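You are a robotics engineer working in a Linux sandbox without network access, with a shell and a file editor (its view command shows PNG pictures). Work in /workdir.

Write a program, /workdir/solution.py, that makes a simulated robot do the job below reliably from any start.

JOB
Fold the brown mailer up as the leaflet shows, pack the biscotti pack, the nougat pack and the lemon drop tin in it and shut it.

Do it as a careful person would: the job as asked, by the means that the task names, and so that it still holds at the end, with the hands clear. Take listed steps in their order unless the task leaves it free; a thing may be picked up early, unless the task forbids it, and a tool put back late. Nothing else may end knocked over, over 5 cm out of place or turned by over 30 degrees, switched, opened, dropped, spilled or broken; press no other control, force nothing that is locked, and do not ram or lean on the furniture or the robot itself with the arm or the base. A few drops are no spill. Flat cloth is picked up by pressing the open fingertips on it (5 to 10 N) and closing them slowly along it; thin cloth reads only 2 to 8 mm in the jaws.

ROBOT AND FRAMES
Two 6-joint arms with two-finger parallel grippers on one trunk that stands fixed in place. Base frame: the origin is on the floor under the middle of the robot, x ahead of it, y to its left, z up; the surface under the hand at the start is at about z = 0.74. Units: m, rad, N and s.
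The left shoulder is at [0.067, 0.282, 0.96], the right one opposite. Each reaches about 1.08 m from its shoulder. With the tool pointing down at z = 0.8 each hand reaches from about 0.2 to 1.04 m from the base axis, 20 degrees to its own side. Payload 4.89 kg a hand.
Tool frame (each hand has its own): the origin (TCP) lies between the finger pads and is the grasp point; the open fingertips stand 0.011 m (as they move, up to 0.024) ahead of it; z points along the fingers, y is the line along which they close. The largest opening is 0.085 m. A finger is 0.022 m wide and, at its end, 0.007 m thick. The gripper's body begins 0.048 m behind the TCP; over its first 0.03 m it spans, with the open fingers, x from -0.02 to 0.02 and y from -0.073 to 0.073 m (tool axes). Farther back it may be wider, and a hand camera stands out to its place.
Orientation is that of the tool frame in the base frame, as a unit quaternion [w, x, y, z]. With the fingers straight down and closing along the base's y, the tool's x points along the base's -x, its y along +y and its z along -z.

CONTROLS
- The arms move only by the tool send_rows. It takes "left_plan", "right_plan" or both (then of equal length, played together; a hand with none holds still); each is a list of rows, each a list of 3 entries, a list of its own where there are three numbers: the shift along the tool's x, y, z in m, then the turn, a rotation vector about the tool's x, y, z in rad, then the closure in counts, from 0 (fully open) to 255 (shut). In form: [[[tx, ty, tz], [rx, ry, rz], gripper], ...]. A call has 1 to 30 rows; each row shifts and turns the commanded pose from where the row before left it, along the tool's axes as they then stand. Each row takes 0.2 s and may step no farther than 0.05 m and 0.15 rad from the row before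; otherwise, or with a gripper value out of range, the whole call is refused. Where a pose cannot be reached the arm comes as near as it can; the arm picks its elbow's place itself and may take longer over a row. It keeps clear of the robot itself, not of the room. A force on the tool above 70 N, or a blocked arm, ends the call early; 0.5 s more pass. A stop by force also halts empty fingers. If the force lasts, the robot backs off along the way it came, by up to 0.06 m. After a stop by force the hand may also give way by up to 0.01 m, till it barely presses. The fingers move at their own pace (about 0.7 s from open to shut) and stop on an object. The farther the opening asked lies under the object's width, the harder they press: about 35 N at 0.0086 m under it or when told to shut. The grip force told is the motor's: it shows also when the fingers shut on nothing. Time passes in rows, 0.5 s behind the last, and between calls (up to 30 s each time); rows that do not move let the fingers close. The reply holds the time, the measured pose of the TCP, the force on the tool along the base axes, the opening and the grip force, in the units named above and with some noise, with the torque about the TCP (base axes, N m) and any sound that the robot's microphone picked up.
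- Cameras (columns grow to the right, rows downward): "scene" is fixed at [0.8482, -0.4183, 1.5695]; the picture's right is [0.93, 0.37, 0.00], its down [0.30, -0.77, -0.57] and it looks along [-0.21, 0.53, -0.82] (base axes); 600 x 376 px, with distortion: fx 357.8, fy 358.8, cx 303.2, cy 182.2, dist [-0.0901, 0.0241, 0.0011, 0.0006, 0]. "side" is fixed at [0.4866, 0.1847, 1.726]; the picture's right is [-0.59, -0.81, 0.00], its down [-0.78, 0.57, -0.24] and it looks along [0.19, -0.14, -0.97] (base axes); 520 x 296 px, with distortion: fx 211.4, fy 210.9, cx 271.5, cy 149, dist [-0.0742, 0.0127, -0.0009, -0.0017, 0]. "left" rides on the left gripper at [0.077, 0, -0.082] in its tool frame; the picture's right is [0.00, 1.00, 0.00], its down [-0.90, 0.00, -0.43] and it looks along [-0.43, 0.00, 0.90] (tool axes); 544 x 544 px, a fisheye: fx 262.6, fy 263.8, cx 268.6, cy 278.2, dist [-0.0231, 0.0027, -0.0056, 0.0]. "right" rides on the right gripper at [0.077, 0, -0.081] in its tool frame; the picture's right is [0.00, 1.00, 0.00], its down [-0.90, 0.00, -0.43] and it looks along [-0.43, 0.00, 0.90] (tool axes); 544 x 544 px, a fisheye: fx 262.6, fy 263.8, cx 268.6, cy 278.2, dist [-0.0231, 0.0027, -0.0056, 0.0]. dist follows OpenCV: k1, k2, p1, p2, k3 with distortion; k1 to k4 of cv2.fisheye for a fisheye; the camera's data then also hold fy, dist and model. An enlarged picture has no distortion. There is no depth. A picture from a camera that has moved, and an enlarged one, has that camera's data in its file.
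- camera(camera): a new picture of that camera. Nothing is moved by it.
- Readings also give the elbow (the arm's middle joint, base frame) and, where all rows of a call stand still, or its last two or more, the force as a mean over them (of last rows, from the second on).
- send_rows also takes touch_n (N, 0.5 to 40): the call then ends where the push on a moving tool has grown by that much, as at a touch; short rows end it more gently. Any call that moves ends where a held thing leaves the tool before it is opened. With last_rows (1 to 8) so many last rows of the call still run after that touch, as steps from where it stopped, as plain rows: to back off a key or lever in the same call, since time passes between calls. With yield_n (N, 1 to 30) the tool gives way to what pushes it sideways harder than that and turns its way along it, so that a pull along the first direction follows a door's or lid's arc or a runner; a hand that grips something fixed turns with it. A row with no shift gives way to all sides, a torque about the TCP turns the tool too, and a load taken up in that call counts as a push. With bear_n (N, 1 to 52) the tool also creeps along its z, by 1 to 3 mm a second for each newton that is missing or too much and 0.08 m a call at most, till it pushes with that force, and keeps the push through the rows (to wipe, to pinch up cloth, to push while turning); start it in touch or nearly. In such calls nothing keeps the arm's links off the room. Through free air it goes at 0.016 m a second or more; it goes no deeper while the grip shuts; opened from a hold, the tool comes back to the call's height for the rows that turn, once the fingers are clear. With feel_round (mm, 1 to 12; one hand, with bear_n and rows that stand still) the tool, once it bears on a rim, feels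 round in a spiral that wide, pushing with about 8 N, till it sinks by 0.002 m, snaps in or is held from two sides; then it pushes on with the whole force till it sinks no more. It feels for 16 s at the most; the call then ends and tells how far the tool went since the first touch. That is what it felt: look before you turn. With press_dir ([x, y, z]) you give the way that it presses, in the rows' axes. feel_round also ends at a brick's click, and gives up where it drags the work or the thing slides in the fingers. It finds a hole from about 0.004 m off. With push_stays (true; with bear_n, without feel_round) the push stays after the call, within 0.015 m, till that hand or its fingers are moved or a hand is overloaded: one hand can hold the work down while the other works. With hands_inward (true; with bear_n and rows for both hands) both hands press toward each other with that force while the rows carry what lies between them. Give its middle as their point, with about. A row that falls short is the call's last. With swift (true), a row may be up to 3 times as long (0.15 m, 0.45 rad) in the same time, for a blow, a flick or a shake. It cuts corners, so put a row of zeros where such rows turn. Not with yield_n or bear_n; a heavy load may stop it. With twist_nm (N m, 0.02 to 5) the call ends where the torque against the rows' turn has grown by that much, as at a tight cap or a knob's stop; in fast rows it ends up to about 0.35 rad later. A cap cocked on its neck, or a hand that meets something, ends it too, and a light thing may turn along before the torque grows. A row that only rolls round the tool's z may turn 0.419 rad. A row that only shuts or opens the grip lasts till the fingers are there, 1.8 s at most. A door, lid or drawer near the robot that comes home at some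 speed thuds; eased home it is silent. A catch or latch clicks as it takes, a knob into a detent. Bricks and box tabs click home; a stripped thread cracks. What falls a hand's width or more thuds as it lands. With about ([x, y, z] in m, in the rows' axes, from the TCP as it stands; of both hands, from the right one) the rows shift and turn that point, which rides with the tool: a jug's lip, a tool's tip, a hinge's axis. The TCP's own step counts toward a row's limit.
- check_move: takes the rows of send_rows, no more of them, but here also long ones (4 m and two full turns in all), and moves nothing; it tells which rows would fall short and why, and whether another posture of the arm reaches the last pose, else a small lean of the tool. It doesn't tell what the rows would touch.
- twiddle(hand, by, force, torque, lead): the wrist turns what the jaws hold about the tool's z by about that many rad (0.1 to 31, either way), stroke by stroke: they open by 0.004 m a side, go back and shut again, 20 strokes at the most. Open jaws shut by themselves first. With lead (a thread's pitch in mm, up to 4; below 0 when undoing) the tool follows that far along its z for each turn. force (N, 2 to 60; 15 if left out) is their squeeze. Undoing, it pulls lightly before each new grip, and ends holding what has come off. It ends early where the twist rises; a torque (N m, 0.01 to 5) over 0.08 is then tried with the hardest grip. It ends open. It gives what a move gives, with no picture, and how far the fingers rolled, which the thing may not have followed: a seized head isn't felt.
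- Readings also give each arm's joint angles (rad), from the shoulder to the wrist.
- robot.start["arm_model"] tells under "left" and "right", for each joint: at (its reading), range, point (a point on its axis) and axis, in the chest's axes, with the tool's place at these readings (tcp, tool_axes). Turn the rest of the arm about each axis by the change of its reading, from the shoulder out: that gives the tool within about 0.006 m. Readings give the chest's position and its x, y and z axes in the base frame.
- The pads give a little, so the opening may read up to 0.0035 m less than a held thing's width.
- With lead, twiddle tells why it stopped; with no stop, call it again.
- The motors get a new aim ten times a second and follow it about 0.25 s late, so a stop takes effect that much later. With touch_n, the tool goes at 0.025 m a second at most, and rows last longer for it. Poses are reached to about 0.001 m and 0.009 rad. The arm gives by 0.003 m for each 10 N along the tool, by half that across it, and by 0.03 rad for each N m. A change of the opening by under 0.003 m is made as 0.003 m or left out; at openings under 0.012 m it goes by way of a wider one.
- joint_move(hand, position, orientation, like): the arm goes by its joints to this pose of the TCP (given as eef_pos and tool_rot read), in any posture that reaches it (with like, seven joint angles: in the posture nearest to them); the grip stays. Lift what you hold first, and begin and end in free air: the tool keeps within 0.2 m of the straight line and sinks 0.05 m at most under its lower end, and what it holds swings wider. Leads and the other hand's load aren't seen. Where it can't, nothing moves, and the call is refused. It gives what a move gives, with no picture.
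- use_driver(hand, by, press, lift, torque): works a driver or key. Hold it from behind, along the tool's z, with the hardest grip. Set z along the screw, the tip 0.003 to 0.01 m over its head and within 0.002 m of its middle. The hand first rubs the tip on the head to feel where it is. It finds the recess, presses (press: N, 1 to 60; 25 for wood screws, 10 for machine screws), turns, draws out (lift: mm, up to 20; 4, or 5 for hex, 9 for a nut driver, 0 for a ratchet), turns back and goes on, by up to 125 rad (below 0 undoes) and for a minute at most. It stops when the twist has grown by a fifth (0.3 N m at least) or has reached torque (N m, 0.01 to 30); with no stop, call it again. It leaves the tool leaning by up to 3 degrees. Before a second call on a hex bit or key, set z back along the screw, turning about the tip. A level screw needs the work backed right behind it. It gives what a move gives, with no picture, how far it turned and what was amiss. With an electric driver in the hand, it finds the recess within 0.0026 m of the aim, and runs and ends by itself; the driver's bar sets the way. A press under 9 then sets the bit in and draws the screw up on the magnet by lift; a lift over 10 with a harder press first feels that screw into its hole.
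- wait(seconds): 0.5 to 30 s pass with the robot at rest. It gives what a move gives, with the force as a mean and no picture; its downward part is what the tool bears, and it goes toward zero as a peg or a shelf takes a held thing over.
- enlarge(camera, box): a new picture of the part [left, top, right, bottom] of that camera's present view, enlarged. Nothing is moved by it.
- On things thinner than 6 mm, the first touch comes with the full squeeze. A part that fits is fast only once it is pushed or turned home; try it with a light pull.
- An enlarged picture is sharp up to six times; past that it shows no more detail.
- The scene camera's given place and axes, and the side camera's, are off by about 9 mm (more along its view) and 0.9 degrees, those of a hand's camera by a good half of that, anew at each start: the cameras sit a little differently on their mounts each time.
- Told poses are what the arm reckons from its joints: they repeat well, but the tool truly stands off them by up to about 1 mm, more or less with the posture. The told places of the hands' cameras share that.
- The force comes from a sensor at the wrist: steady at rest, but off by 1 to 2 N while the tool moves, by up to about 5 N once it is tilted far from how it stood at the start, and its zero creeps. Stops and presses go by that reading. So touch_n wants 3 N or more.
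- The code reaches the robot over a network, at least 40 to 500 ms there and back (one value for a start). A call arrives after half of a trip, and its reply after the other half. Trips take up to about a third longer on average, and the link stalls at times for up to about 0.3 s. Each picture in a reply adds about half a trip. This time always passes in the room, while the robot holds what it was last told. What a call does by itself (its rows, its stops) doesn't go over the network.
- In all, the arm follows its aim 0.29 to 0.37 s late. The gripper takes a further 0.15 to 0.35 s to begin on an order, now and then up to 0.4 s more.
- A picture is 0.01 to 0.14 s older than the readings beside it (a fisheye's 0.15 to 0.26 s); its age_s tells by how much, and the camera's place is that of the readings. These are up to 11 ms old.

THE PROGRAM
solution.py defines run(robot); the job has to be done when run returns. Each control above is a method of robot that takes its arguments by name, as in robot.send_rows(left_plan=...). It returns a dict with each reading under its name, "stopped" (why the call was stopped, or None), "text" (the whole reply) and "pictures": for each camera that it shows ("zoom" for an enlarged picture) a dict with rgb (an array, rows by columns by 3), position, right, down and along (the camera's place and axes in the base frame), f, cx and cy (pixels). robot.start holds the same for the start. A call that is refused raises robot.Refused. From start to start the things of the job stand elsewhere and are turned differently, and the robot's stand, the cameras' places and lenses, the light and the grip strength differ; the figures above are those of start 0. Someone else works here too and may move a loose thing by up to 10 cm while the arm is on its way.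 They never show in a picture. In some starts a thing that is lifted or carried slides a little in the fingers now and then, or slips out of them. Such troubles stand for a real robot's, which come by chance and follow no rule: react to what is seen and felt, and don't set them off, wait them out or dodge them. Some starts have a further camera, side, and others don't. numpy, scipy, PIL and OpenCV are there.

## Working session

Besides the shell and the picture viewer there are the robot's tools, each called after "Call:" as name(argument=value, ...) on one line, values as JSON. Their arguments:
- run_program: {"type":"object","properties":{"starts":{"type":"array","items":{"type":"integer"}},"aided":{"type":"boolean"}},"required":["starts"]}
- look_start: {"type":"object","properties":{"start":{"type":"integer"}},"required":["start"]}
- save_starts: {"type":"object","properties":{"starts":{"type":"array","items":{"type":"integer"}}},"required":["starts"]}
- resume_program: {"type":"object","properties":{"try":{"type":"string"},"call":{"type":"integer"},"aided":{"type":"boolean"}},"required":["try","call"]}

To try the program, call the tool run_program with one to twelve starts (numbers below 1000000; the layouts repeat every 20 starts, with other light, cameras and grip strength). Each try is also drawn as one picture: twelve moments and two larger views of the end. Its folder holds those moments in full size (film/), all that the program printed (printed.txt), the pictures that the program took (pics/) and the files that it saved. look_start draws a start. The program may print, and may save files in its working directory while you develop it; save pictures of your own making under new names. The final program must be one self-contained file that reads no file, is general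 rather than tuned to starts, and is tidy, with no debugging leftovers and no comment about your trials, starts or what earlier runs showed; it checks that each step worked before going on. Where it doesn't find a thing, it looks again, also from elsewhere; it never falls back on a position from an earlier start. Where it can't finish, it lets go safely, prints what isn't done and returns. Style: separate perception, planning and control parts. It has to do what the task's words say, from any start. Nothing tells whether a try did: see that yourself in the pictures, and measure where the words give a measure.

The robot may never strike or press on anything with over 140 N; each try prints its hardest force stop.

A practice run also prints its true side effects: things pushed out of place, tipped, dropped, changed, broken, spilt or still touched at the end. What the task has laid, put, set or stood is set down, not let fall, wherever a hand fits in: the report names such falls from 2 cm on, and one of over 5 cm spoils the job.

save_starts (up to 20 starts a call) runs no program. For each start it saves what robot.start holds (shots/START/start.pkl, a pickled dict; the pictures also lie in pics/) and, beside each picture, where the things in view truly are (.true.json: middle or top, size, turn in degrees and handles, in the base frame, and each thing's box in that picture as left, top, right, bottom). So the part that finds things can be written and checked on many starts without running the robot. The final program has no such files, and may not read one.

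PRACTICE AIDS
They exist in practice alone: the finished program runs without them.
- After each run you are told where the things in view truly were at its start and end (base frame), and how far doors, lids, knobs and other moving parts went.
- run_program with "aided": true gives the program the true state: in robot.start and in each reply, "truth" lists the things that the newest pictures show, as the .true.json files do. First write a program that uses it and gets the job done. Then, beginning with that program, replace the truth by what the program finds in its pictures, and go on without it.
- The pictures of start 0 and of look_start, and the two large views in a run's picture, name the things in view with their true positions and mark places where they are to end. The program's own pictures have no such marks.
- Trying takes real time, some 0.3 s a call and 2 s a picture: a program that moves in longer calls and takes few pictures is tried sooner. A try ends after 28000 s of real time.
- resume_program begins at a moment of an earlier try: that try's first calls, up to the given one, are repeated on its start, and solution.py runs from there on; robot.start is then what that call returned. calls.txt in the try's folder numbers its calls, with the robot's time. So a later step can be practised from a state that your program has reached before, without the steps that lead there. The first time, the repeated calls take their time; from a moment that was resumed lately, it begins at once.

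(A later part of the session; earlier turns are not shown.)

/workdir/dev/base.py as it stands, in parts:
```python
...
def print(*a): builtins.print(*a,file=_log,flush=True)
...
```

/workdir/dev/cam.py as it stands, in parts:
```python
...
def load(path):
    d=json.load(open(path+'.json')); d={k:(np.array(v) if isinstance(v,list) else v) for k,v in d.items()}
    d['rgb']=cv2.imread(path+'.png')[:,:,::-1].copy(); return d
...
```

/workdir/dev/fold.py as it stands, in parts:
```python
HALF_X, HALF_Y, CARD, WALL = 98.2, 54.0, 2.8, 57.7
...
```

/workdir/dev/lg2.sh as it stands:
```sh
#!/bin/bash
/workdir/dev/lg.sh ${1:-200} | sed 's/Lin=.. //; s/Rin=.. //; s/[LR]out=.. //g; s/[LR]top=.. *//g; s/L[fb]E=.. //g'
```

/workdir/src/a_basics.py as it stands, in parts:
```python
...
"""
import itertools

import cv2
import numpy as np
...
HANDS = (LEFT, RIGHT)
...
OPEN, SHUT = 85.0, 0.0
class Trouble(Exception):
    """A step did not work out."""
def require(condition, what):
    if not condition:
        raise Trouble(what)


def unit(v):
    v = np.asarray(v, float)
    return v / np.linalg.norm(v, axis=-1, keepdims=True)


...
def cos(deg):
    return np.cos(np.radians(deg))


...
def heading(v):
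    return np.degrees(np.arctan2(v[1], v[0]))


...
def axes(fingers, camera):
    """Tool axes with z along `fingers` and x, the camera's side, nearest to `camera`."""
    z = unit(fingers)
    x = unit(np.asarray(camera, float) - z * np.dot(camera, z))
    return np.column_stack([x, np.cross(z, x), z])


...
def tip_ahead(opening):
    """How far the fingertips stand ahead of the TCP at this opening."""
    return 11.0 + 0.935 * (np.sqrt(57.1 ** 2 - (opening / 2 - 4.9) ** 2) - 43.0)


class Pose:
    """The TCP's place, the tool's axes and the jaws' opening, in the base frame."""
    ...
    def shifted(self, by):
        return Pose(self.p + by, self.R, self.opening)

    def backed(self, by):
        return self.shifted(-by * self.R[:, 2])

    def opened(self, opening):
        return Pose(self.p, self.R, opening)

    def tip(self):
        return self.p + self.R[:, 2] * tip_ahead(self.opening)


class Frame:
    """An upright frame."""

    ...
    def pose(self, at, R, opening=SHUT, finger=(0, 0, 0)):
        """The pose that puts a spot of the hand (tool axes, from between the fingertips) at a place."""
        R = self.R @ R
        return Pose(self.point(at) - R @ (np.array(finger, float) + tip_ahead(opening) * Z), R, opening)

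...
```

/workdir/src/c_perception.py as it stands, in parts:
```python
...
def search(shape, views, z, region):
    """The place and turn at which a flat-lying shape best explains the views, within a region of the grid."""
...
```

```bash
cd /workdir && for r in 046 048 049; do echo == $r; cat runs/${r}_start18/log.txt | sed 's/  */ /g; s/\[ /[/g; s/ \]/]/g; s/\. / /g; s/\.\]/]/g' | sed 's/Lin=.. //; s/Rin=.. //; s/[LR]out=.. //g; s/[LR]top=.. *//g; s/[LR][fb]E=.. //g' | cut -c1-150 | head -24; done; cat runs/049_start18/printed.txt | head
```

```text
== 046
 down biscotti pack False 80.8084154033477
 down biscotti pack False 0.0
 grip biscotti pack 37.6 7.6
 weight [0.1 -0.3 -1] 37.6
 held [-24 -1.6 84] 91.0
 21 put L[-24.2 -2.1 15.6] w38 F[-0.3 0.4 -0.8] RF[-0.4 0.5 -1.1] box[0 0] 0 | b=89 f=89 lid=-19 
 23 packed L[-24.6 -2.3 266.3] w44 F[-0.1 0.2 -0.2] RF[-0.3 0.9 -1] box[0 0] 0 | b=89 f=89 lid=-19 
 at [-24 -1.6 14]
 down nougat pack False 0.0
 grip nougat pack 29.1 8.2
 weight [-0.3 -0.1 -1.2] 29.1
 held [-25 -1.6 105] -89.0
 35 put L[-23.6 -1.7 32.6] w29 F[-0.3 0.3 -0.6] RF[-0.7 0.7 -0.6] box[0 0] 0 | b=89 f=89 lid=-19 
 37 packed L[-22.9 -2.8 283.3] w36 F[-0.1 0.7 -0.5] RF[-0.7 0.7 -0.6] box[0 0] 0 | b=89 f=89 lid=-19 
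 at [-25 -1.6 34]
 down lemon drop tin False 0.0
 grip lemon drop tin 45.6 17.1
 weight [0.4 0.3 -0.5] 45.6
 held [59 -1 86] -62.0
 50 put R[58.7 -1 14.7] w46 F[-0.5 0.3 -0.4] LF[-0.3 0.3 -0.4] box[0 0] 0 | b=89 f=89 lid=-19 
 52 packed R[60.1 -0.5 265.7] w52 F[-0.8 0.2 -0.7] LF[-0.4 0.2 -0.4] box[1 1] 1 | b=89 f=89 lid=-19 
 at [60 1 13]
 56 top R[29.1 84.9 145.8] w3 F[0.6 1.4 -0.5] LF[-0.3 0.3 -0.4] box[0 0] 0 | b=89 f=89 lid=-18 
 60 wing L[-70.8 48.9 123.7] w0 F[-1.8 -1.3 -0.4] RF[1.7 2.7 -0.5] box[1 1] 0 | b=90 LlidW=136 lid=-18 
== 048
 6 top R[29.8 85.4 145.9] w3 F[0.6 2.1 -1.7] LF[0 0.4 -0.4] box[0 0] 0 | b=89 f=89 lid=-18 
 10 wing L[-65.1 55.7 122.5] w0 F[-1.8 -1.7 -0.3] RF[2.5 2.5 -0.7] box[1 1] 0 | b=90 f=89 LlidW=151 lid=-18 
 12 wingfree L[-174.8 63.1 184.5] w0 F[-0 -0.3 -0.3] RF[1.2 2.3 -0.6] box[1 1] 0 | b=90 f=89 LlidW=89 lid=-18 
 21 wing R[65.5 55.8 121.7] w0 F[1.1 -0.9 -0.9] LF[-2.5 0.7 0.4] box[0 1] 0 | b=90 f=89 LlidW=89 lid=-19 RlidW=152 
 23 wingfree R[174.4 63 184.3] w0 F[0.2 1.1 -2.2] LF[-0.9 0.8 0] box[0 2] 0 | b=90 f=89 LlidW=89 lid=-18 RlidW=90 
 26 rim R[103.4 -15.1 57.7] w0 F[0.1 -3.6 17.3] LF[-0.4 0.5 -0.1] box[0 0] 0 | b=90 f=89 LlidW=89 lid=-18 RlidW=90 
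 29 tuckpinch L[-29.7 94.7 175.1] w3 F[-0.7 -0.4 0.2] RF[-0.2 -3.2 17.1] box[0 0] 0 | b=90 f=89 LlidW=89 lid=-19 RlidW=90 
 30 tuck L[-30.1 98.6 151.3] w3 F[2.5 -3.1 3.6] RF[-1.2 -1.1 18.3] box[0 2] 0 | b=86 f=90 LlidW=89 lid=-30 RlidW=90 tuck=109
 34 tuckfree L[-51.7 32.9 207.9] w40 F[-0 -0.8 -0.2] RF[-0.2 -0.6 18] box[0 2] 0 | b=90 f=90 LlidW=89 lid=-19 RlidW=90 tuck=64
 38 lid20 L[0.6 -9 123.6] w85 F[-0.9 2 0.5] RF[0 0.3 18.8] box[0 0] 0 | b=91 f=90 LlidW=89 lid=15 RlidW=90 tuck=64
 39 lid35 L[0.6 -24.5 112] w85 F[-0.7 2.2 2.7] RF[0 0.4 18.7] box[0 0] 0 | b=91 f=90 LlidW=89 lid=29 RlidW=90 tuck=64
 40 lid48 L[0.5 -36.1 98.2] w85 F[0.9 2 2.6] RF[0 0.4 18.7] box[0 0] 0 | b=91 f=90 LlidW=89 lid=42 RlidW=90 tuck=64
 41 lid48 60 L[0.5 -22.2 104.7] w66 F[-1.9 5.3 4.8] RF[0.1 0.2 18.5] box[-0 -1] 0 | b=91 f=90 LlidW=89 lid=37 RlidW=90 tuck=78
 42 lid48 44 L[0.5 -14.1 109.3] w62 F[-0.3 6.7 5.7] RF[0.1 -0.3 18.6] box[-0 -1] 0 | b=91 f=90 LlidW=89 lid=31 RlidW=90 tuck=86
 43 lid55 44 L[0.6 -19.9 101] w62 F[1.6 7 7.3] RF[-0 -0.4 18.8] box[-0 -1] 0 | b=91 f=90 LlidW=89 lid=38 RlidW=90 tuck=86
 44 lid62 44 L[0.6 -24.4 91.9] w62 F[0.2 5.3 9.4] RF[0.1 -0 18.5] box[-0 -1] 0 | b=91 f=90 LlidW=89 lid=45 RlidW=90 tuck=87
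 45 lid67 44 L[0.6 -27.2 85.2] w62 F[0.3 3.6 10.6] RF[0 0.2 18.7] box[-0 -1] 0 | b=91 f=90 LlidW=89 lid=50 RlidW=90 tuck=86
 47 open L[0.6 -48.1 73.1] w85 F[0.9 1 2.6] RF[0.2 -0.1 18.6] box[-0 -1] 0 | b=91 f=90 LlidW=89 lid=63 RlidW=90 tuck=64
 48 lid75 L[0.6 -51.6 65] w85 F[-0.2 -0.2 2.9] RF[0.1 -0.1 18.6] box[-0 -1] 0 | f=90 LlidW=89 lid=71 RlidW=90 tuck=64
 49 lid82 L[0.6 -55.6 66.9] w85 F[1 1.7 2.2] RF[0.2 -0.2 18.7] box[-0 -1] 0 | f=90 LlidW=89 lid=79 RlidW=90 tuck=64
 50 lid87 L[0.7 -56.4 61.8] w85 F[0.1 0.1 3.4] RF[0.1 -0 18.6] box[-0 -1] 0 | f=90 LlidW=89 lid=84 RlidW=90 tuck=62
 51 lid90 L[0.7 -56 60] w86 F[-0.9 1.1 7.1] RF[-0 -0.1 18.8] box[-0 -1] 0 | f=90 LlidW=89 lid=85 RlidW=90 tuck=55
 52 lid92 L[0.7 -55.1 59.1] w86 F[-1.5 1.7 9.5] RF[0.2 0.2 18.5] box[-0 -1] 0 | f=91 LlidW=89 lid=86 RlidW=90 tuck=53
 53 held L[0.7 -55.1 59.1] w86 F[-1.5 1.7 9.5] RF[0.2 0.2 18.5] box[-0 -1] 0 | f=91 LlidW=89 lid=86 RlidW=90 tuck=53
== 049
 5 lid42 L[-0.2 -39.3 131.7] w85 F[0.5 1.9 2.4] RF[-0.3 -0.9 18.7] box[0 0] 0 | b=91 f=90 LlidW=89 lid=40 RlidW=90 tuck=64
 6 near L[-0.1 -22.4 124.8] w49 F[0.5 0.4 2.1] RF[-0.7 -0.7 18.6] box[-0 -1] 0 | b=91 f=90 LlidW=89 lid=40 RlidW=90 tuck=65
 7 tuck85 L[0.3 -19.9 119.1] w42 F[-0.5 -0.8 2.1] RF[-0.5 -0.4 18.1] box[-0 -1] 0 | b=91 f=90 LlidW=89 lid=42 RlidW=90 tuck=87
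 8 tuck114 L[0.2 -14.5 114.5] w30 F[0.6 -4.1 4.4] RF[-0.5 -0.2 18] box[-0 -1] 0 | b=91 f=90 LlidW=89 lid=43 RlidW=90 tuck=119
 9 lid58 L[0.4 -26 93.3] w31 F[-0.3 -4.8 4.4] RF[-0.5 -0.1 17.8] box[-0 -1] 0 | b=91 f=90 LlidW=89 lid=57 RlidW=90 tuck=119
 10 lid67 L[0.3 -30.6 79.9] w31 F[0.1 -3.5 2.8] RF[-0.6 0.1 18.2] box[-0 -1] 0 | b=91 f=90 LlidW=89 lid=66 RlidW=90 tuck=118
 STOP 12 stopped in row 9 (left hand): the held thing left the tool; the commanded pose is now the measured one
 12 turned L[0 -34.8 84] w30 F[0.2 0.9 1.8] RF[-0.5 -0.4 18.2] box[-0 -1] 0 | b=90 f=90 LlidW=89 lid=70 RlidW=90 tuck=102
 14 lid78 L[0.1 -45.7 75.7] w46 F[-1.9 1.2 2.4] RF[-0.4 -0.1 18.2] box[-0 -1] 0 | b=91 f=89 LlidW=89 lid=77 RlidW=90 tuck=100
 15 lid84 L[-0.1 -46.8 67.4] w46 F[-0.4 -0.5 2.4] RF[-0.5 -0.3 18.4] box[-0 -1] 0 | b=91 f=89 LlidW=89 lid=84 RlidW=90 tuck=96
 16 lid88 L[-0.3 -47.5 61.7] w46 F[-0.4 0.4 3] RF[-0.6 -0.1 18.1] box[-0 -1] 0 | b=91 f=89 LlidW=89 lid=88 RlidW=90 tuck=92
 17 lid90 L[-0.1 -47.3 58.6] w46 F[0.1 0.9 2.3] RF[-0.5 -0.4 18.1] box[-0 -1] 0 | b=91 f=89 LlidW=89 lid=90 RlidW=90 tuck=89
 18 lid92 L[-0 -47.5 57.3] w46 F[-0.8 0.1 6] RF[-0.5 0.1 17.8] box[-0 -1] 0 | b=91 f=89 LlidW=89 lid=91 RlidW=90 tuck=88
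 19 lid94 L[0 -46.2 56.6] w47 F[-1.4 0.9 9.8] RF[-0.5 0 18.1] box[-0 -1] 0 | b=91 f=89 LlidW=89 lid=91 RlidW=90 tuck=88
 20 held L[0 -46.2 56.6] w47 F[-1.4 0.9 9.8] RF[-0.5 0 18.1] box[-0 -1] 0 | b=91 f=89 LlidW=89 lid=91 RlidW=90 tuck=88
 24 free L[-0.5 -47 172.3] w46 F[-0.2 0.1 -0.4] RF[-0.4 0.9 -1.5] box[-0 -1] 0 | b=91 f=89 LlidW=89 lid=91 RlidW=90 tuck=88
 27 end L[-0.4 -47.2 172.4] w46 F[-0.3 0.2 -0.4] RF[-0.7 0.7 -1.3] box[-0 -1] 0 | b=91 f=89 LlidW=89 lid=91 RlidW=90 tuck=88
```

```bash
cd /workdir && ls runs/049_start18/pics runs/046_start18/pics | head -40; cat runs/*/log.txt | grep -h 'STOP\|NOTE' | sed 's/^ *[A-Z]* [0-9]* //; s/[0-9.]\+/N/g; s/left\|right/H/g' | sort | uniq -c | sort -rn | cut -c1-260; grep -h -i 'as much' -r runs/*/printed.txt | head -2 | cut -c1-300
python3 - <<'E'
import json,glob
for s in range(20):
    T={}
    for f in glob.glob(f'shots/{s}/pics/*.true.json'):
        for t in json.load(open(f))['things']: T[t['name']]=t
    m=T['brown mailer']; print(s,m['centre'],m['yaw'],m['size'],m['foot_top_z'],[ (k[:3],T[k]['size']) for k in ('biscotti pack','nougat pack','lemon drop tin')], 'side' if glob.glob(f'shots/{s}/pics/*side*') else '')
E
```

```text
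runs/046_start18/pics:
215_zoom.json
215_zoom.png
216_scene.json
216_scene.png
217_side.json
217_side.png
218_side.json
218_side.png
219_scene.json
219_scene.png
224_left.json
224_left.png
228_left.json
228_left.png
236_left.json
236_left.png
244_left.json
244_left.png
251_left.json
251_left.png
260_right.json
260_right.png
267_right.json
267_right.png
272_zoom.json
272_zoom.png

runs/049_start18/pics:
311_scene.json
311_scene.png
312_side.json
312_side.png
321_zoom.json
321_zoom.png
332_zoom.json
332_zoom.png
338_zoom.json
338_zoom.png
     13 stopped in row N (H hand): the held thing H the tool; the commanded pose is now the measured one
      5 heard: click, click
      4 stopped in row N (H hand): the force on the tool passed its limit at N N (the readings are from after the stop); the commanded pose is now the measured one
      2 H hand out of reach, approached as far as the arm can: row N (row N: joint N at its end (N is at the shoulder); short by N m and N rad)
      1 stopped in row N (H hand): the arm was blocked; the commanded pose is now the measured one
      1 stopped in row N (H hand): the arm was blocked (forearm on something outside); the commanded pose is now the measured one
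      1 H hand out of reach, approached as far as the arm can: row N (row N: the arm would meet the robot's body; short by N m and N rad)
stopped stopped in row 1 (left hand): the force on the tool changed by as much as was asked; the commanded pose now lies on the row's line, as far along as the tool got
stopped in row 1 (left hand): the force on the tool changed by as much as was asked; the commanded pose now lies on the row's line, as far along as the tool got
0 [0.639, -0.028, 0.741] 56.0 [0.196, 0.108, 0.003] [0.74, 0.743] [('bis', [0.115, 0.038, 0.022]), ('nou', [0.115, 0.03, 0.018]), ('lem', [0.046, 0.046, 0.021])] side
1 [0.617, 0.039, 0.741] -72.0 [0.196, 0.108, 0.003] [0.74, 0.743] [('bis', [0.115, 0.038, 0.022]), ('nou', [0.115, 0.03, 0.018]), ('lem', [0.046, 0.046, 0.021])] side
2 [0.502, 0.026, 0.741] -93.0 [0.196, 0.108, 0.003] [0.74, 0.743] [('bis', [0.115, 0.038, 0.022]), ('nou', [0.115, 0.03, 0.018]), ('lem', [0.046, 0.046, 0.021])] side
3 [0.543, 0.061, 0.741] -61.0 [0.196, 0.108, 0.003] [0.74, 0.743] [('bis', [0.115, 0.038, 0.022]), ('nou', [0.115, 0.03, 0.018]), ('lem', [0.046, 0.046, 0.021])] side
4 [0.523, -0.077, 0.741] -119.0 [0.196, 0.108, 0.003] [0.74, 0.743] [('bis', [0.115, 0.038, 0.022]), ('nou', [0.115, 0.03, 0.018]), ('lem', [0.046, 0.046, 0.021])] side
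5 [0.581, 0.019, 0.741] 59.0 [0.196, 0.108, 0.003] [0.74, 0.743] [('bis', [0.115, 0.038, 0.022]), ('nou', [0.115, 0.03, 0.018]), ('lem', [0.046, 0.046, 0.021])] side
6 [0.558, -0.014, 0.741] 10.0 [0.196, 0.108, 0.003] [0.74, 0.743] [('bis', [0.115, 0.038, 0.022]), ('nou', [0.115, 0.03, 0.018]), ('lem', [0.046, 0.046, 0.021])] side
7 [0.612, 0.142, 0.741] 70.0 [0.196, 0.108, 0.003] [0.74, 0.743] [('bis', [0.115, 0.038, 0.022]), ('nou', [0.115, 0.03, 0.018]), ('lem', [0.046, 0.046, 0.021])] side
8 [0.739, 0.012, 0.741] -155.0 [0.196, 0.108, 0.003] [0.74, 0.743] [('bis', [0.115, 0.038, 0.022]), ('nou', [0.115, 0.03, 0.018]), ('lem', [0.046, 0.046, 0.021])] side
9 [0.502, -0.081, 0.741] -96.0 [0.196, 0.108, 0.003] [0.74, 0.743] [('bis', [0.115, 0.038, 0.022]), ('nou', [0.115, 0.03, 0.018]), ('lem', [0.046, 0.046, 0.021])] side
10 [0.526, -0.041, 0.741] -50.0 [0.196, 0.108, 0.003] [0.74, 0.743] [('bis', [0.115, 0.038, 0.022]), ('nou', [0.115, 0.03, 0.018]), ('lem', [0.046, 0.046, 0.021])] side
11 [0.688, -0.001, 0.741] -109.0 [0.196, 0.108, 0.003] [0.74, 0.743] [('bis', [0.115, 0.038, 0.022]), ('nou', [0.115, 0.03, 0.018]), ('lem', [0.046, 0.046, 0.021])] side
12 [0.589, 0.145, 0.741] -87.0 [0.196, 0.108, 0.003] [0.74, 0.743] [('bis', [0.115, 0.038, 0.022]), ('nou', [0.115, 0.03, 0.018]), ('lem', [0.046, 0.046, 0.021])] side
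13 [0.665, 0.106, 0.741] -78.0 [0.196, 0.108, 0.003] [0.74, 0.743] [('bis', [0.115, 0.038, 0.022]), ('nou', [0.115, 0.03, 0.018]), ('lem', [0.046, 0.046, 0.021])] side
14 [0.603, -0.061, 0.741] -94.0 [0.196, 0.108, 0.003] [0.74, 0.743] [('bis', [0.115, 0.038, 0.022]), ('nou', [0.115, 0.03, 0.018]), ('lem', [0.046, 0.046, 0.021])] side
15 [0.473, -0.095, 0.741] -105.0 [0.196, 0.108, 0.003] [0.74, 0.743] [('bis', [0.115, 0.038, 0.022]), ('nou', [0.115, 0.03, 0.018]), ('lem', [0.046, 0.046, 0.021])] side
16 [0.716, -0.027, 0.741] -110.0 [0.196, 0.108, 0.003] [0.74, 0.743] [('bis', [0.115, 0.038, 0.022]), ('nou', [0.115, 0.03, 0.018]), ('lem', [0.046, 0.046, 0.021])] side
17 [0.564, 0.042, 0.741] -82.0 [0.196, 0.108, 0.003] [0.74, 0.743] [('bis', [0.115, 0.038, 0.022]), ('nou', [0.115, 0.03, 0.018]), ('lem', [0.046, 0.046, 0.021])] side
18 [0.635, -0.072, 0.741] -94.0 [0.196, 0.108, 0.003] [0.74, 0.743] [('bis', [0.115, 0.038, 0.022]), ('nou', [0.115, 0.03, 0.018]), ('lem', [0.046, 0.046, 0.021])] side
19 [0.616, -0.067, 0.741] -93.0 [0.196, 0.108, 0.003] [0.74, 0.743] [('bis', [0.115, 0.038, 0.022]), ('nou', [0.115, 0.03, 0.018]), ('lem', [0.046, 0.046, 0.021])] side
```

```bash
cd /workdir && python3 - <<'E'
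import cv2,numpy as np
ims=[]
for s in (5,12):
    a=cv2.imread(f'shots/{s}/pics/000_scene.png'); l=cv2.resize(cv2.imread(f'shots/{s}/pics/000_left.png'),(376,376)); r=cv2.resize(cv2.imread(f'shots/{s}/pics/000_right.png'),(376,376))
    a=cv2.resize(a,(600,376)); ims.append(np.hstack([a,l,r]))
cv2.imwrite('tmp/a.png',np.vstack(ims))
E
```

```text
(no output)
```

View /workdir/tmp/a.png

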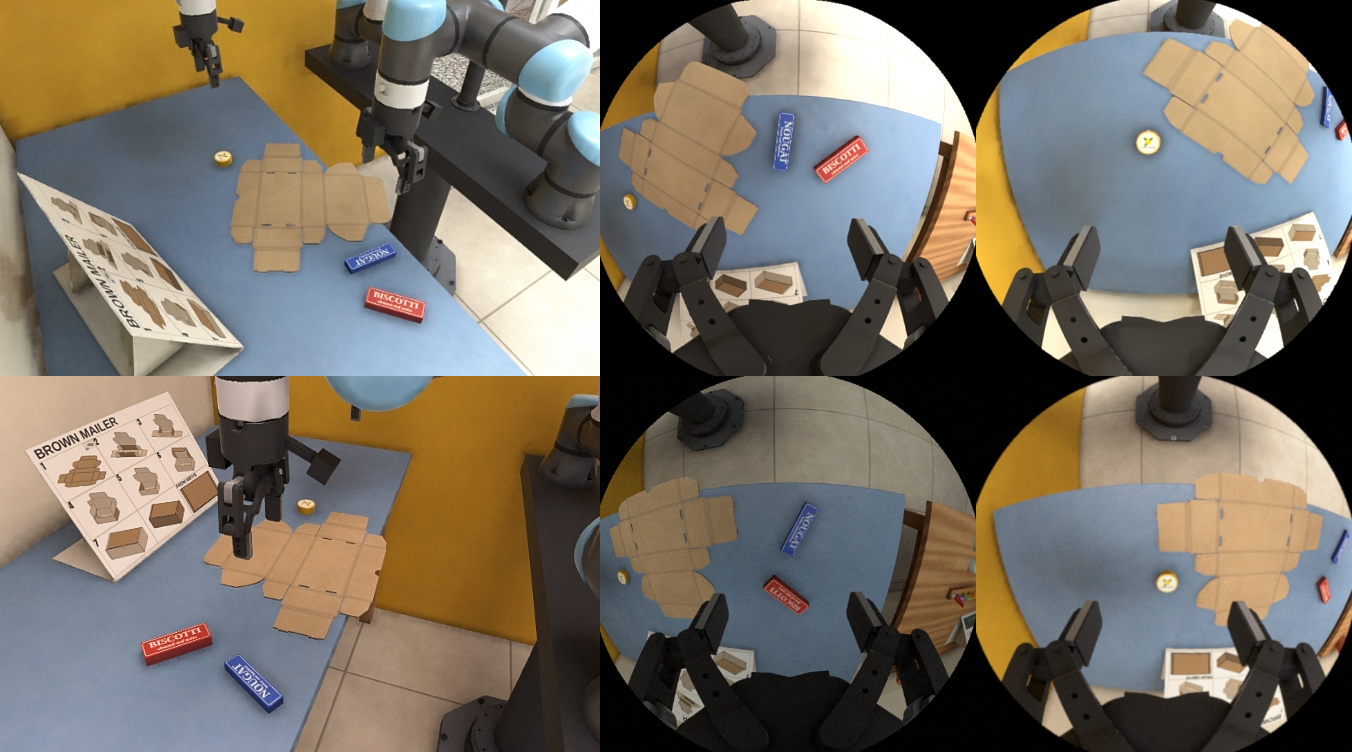

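```bash
cd /workdir && cat > src/e_control.py <<'E'


# ======================================================================================================
# Control
# ======================================================================================================

STIFFNESS = 3.3


class Arms:
    """Turns absolute poses into rows; keeps the commanded poses, what each hand holds and the clicks heard."""

    def __init__(self, robot):
        self.robot, self.reply, self.clicks = robot, robot.start, 0
        self.aim = {hand: self.measured(hand).opened(OPEN) for hand in HANDS}
        self.holds = dict.fromkeys(HANDS)

    def measured(self, hand):
        w, x, y, z = self.reply[hand + "_tool_rot"]
        return Pose(np.array(self.reply[hand + "_eef_pos"]) * 1000, Rotation.from_quat([x, y, z, w]).as_matrix(),
                    self.opening(hand))

    def opening(self, hand):
        return self.reply[hand + "_opening"] * 1000

    def force(self, hand):
        return np.array(self.reply[hand + "_contact_force"])

    def resync(self, hand):
        self.aim[hand] = self.measured(hand).opened(self.aim[hand].opening)

    def wait(self, seconds):
        self.reply = self.robot.wait(seconds=seconds)

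    def track(self, hand, way, step):
        poses = [self.aim[hand]]
        for b in [way] if isinstance(way, Pose) else way:
            a = poses[-1]
            swing = Rotation.from_matrix(a.R.T @ b.R).as_rotvec()
            count = max(1, int(np.ceil(max(np.linalg.norm(b.p - a.p) / step, np.linalg.norm(swing) / 0.14))))
            poses += [Pose(a.p + (b.p - a.p) * share, a.R @ Rotation.from_rotvec(swing * share).as_matrix(), b.opening)
                      for share in np.arange(1, count + 1) / count]
        return poses[1:]

    def send(self, tracks, **options):
        """Plays up to 30 poses a hand and returns why the call was stopped, if it was."""
        plans = {}
        for hand, poses in tracks.items():
            plans[hand + "_plan"] = [
                [(a.R.T @ (b.p - a.p) / 1000).tolist(), Rotation.from_matrix(a.R.T @ b.R).as_rotvec().tolist(),
                 int(round(255 * (1 - np.clip(b.opening / OPEN, 0, 1))))] for a, b in zip([self.aim[hand]] + poses, poses)]
        self.reply = self.robot.send_rows(**plans, **options)
        self.clicks += sum(line.count("click") for line in self.reply["text"].splitlines() if line.startswith("heard"))
        for hand, poses in tracks.items():
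            self.aim[hand] = poses[-1]
            if self.reply["stopped"] or "bear_n" in options:
                self.resync(hand)
        return self.reply["stopped"]

    def move(self, ways, step=40.0, **options):
        """Moves one or both hands through their poses; returns False if a touch that was asked for ended it."""
        while any(ways.values()):
            tracks = {hand: self.track(hand, way or self.aim[hand], step) for hand, way in ways.items()}
            count = min(30, max(map(len, tracks.values())))
            stop = self.send({hand: (poses + poses[-1:] * count)[:count] for hand, poses in tracks.items()}, **options)
            if stop and "as much as was asked" in stop:
                return False
            if stop:
                require("left the tool" in stop, "a hand ran into something")
                self.check_holds()
                count = int(re.search(r"row (\d+)", stop).group(1)) - 1
            ways = {hand: poses[count:] or (poses[-1:] if stop else []) for hand, poses in tracks.items()}
        self.check_holds()
        return True

    def check_holds(self):
        for hand, thing in self.holds.items():
            if thing and self.opening(hand) < self.aim[hand].opening + 1.2:
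                self.holds[hand] = None
                raise Trouble(f"the {thing} slipped from the {hand} hand")

    def go(self, hand, way, **options):
        return self.move({hand: way}, **options)

    def shift(self, hand, by, **options):
        return self.go(hand, self.aim[hand].shifted(by), **options)

    def arrive(self, ways, step=40.0):
        """Moves through free air and makes sure that the last poses are reached."""
        ways = {hand: [way] if isinstance(way, Pose) else list(way) for hand, way in ways.items()}
        for tolerance in (2, 2, 5):
            self.move({hand: way + way[-1:] for hand, way in ways.items()}, step)
            for hand in ways:
                self.resync(hand)
            ways = {hand: way[-1:] for hand, way in ways.items() if not self.aim[hand].near(way[-1], tolerance, tolerance)}
        require(not ways, "a pose is out of reach")

    def travel(self, goals, height):
        """Goes up to a height, across with the camera turning past the robot's side, and down."""
        def raised(pose):
            return pose.shifted(max(0, height - pose.tip()[2]) * Z)

        ways = {}
        for hand, way in goals.items():
            way = [way] if isinstance(way, Pose) else list(way)
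            a, b = raised(self.aim[hand]), raised(way[0])
            halfway = Pose((a.p + b.p) / 2, axes(-Z, -X), b.opening)
            roundabout = abs(heading(-a.R[:, 0]) - heading(-b.R[:, 0])) > 135
            ways[hand] = [a] + [halfway] * int(roundabout) + [b] + way
        self.arrive(ways)

    def grip(self, hand, opening):
        self.holds[hand] = None
        self.go(hand, self.aim[hand].opened(opening))

    def pinch(self, hand, thing, thickness=CARD):
        self.grip(hand, SHUT)
        require(0.5 * thickness < self.opening(hand) < thickness + 4, f"the {hand} hand missed the {thing}")
        self.holds[hand] = thing

    def withdraw(self, hand, opening=40, by=110):
        self.grip(hand, opening)
        self.go(hand, self.aim[hand].backed(by))

    def feel(self, hand, depth):
        """Lowers the fingertips until they just bear on something; returns its height."""
        idle = self.force(hand)[2]
        require(not self.shift(hand, -depth * Z, touch_n=3), "the fingers found no ground")
        for _ in range(8):
            self.go(hand, [self.aim[hand].shifted(-0.6 * Z)] * 3)
            if self.force(hand)[2] - idle > 1.2:
                break
        return self.aim[hand].tip()[2] + (self.force(hand)[2] - idle) / STIFFNESS

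    def bear(self, hand, direction, newton, by=0.0, rows=5):
        """Pushes along a direction, shifting meanwhile if asked to; the push stays until the hand moves again."""
        start = self.aim[hand]
        stop = self.send({hand: [start.shifted(np.multiply(by, (k + 1) / rows)) for k in range(rows)]},
                         bear_n=newton, push_stays=True, press_dir=(start.R.T @ unit(direction)).tolist())
        require(not stop or "left the tool" in stop, "a hand ran into something")

    def ease(self, hand, direction=Z):
        """Ends a push by drawing the hand off."""
        self.shift(hand, 35 * unit(direction), step=10)
        self.resync(hand)
E
python3 - <<'E'
import re
p='/workdir/src/a_basics.py'; s=open(p).read()
s=s.replace("import itertools\n","import itertools\nimport re\n")
s=s.replace('''        return self.p + self.R[:, 2] * tip_ahead(self.opening)
''','''        return self.p + self.R[:, 2] * tip_ahead(self.opening)

    def near(self, pose, distance, deg):
        return np.linalg.norm(self.p - pose.p) <= distance and np.trace(self.R.T @ pose.R) >= 1 + 2 * cos(deg)
''')
open(p,'w').write(s)
E
grep -rh "heard" runs/042_start18/*.txt | head -3; cat runs/049_start18/printed.txt | head -5; cat dev/last.sh
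```

```text
  NOTE 31 heard: click, click
  NOTE 67 heard: click, click
#!/bin/bash
ls -d /workdir/runs/* | sort -V | tail -${1:-1}
```

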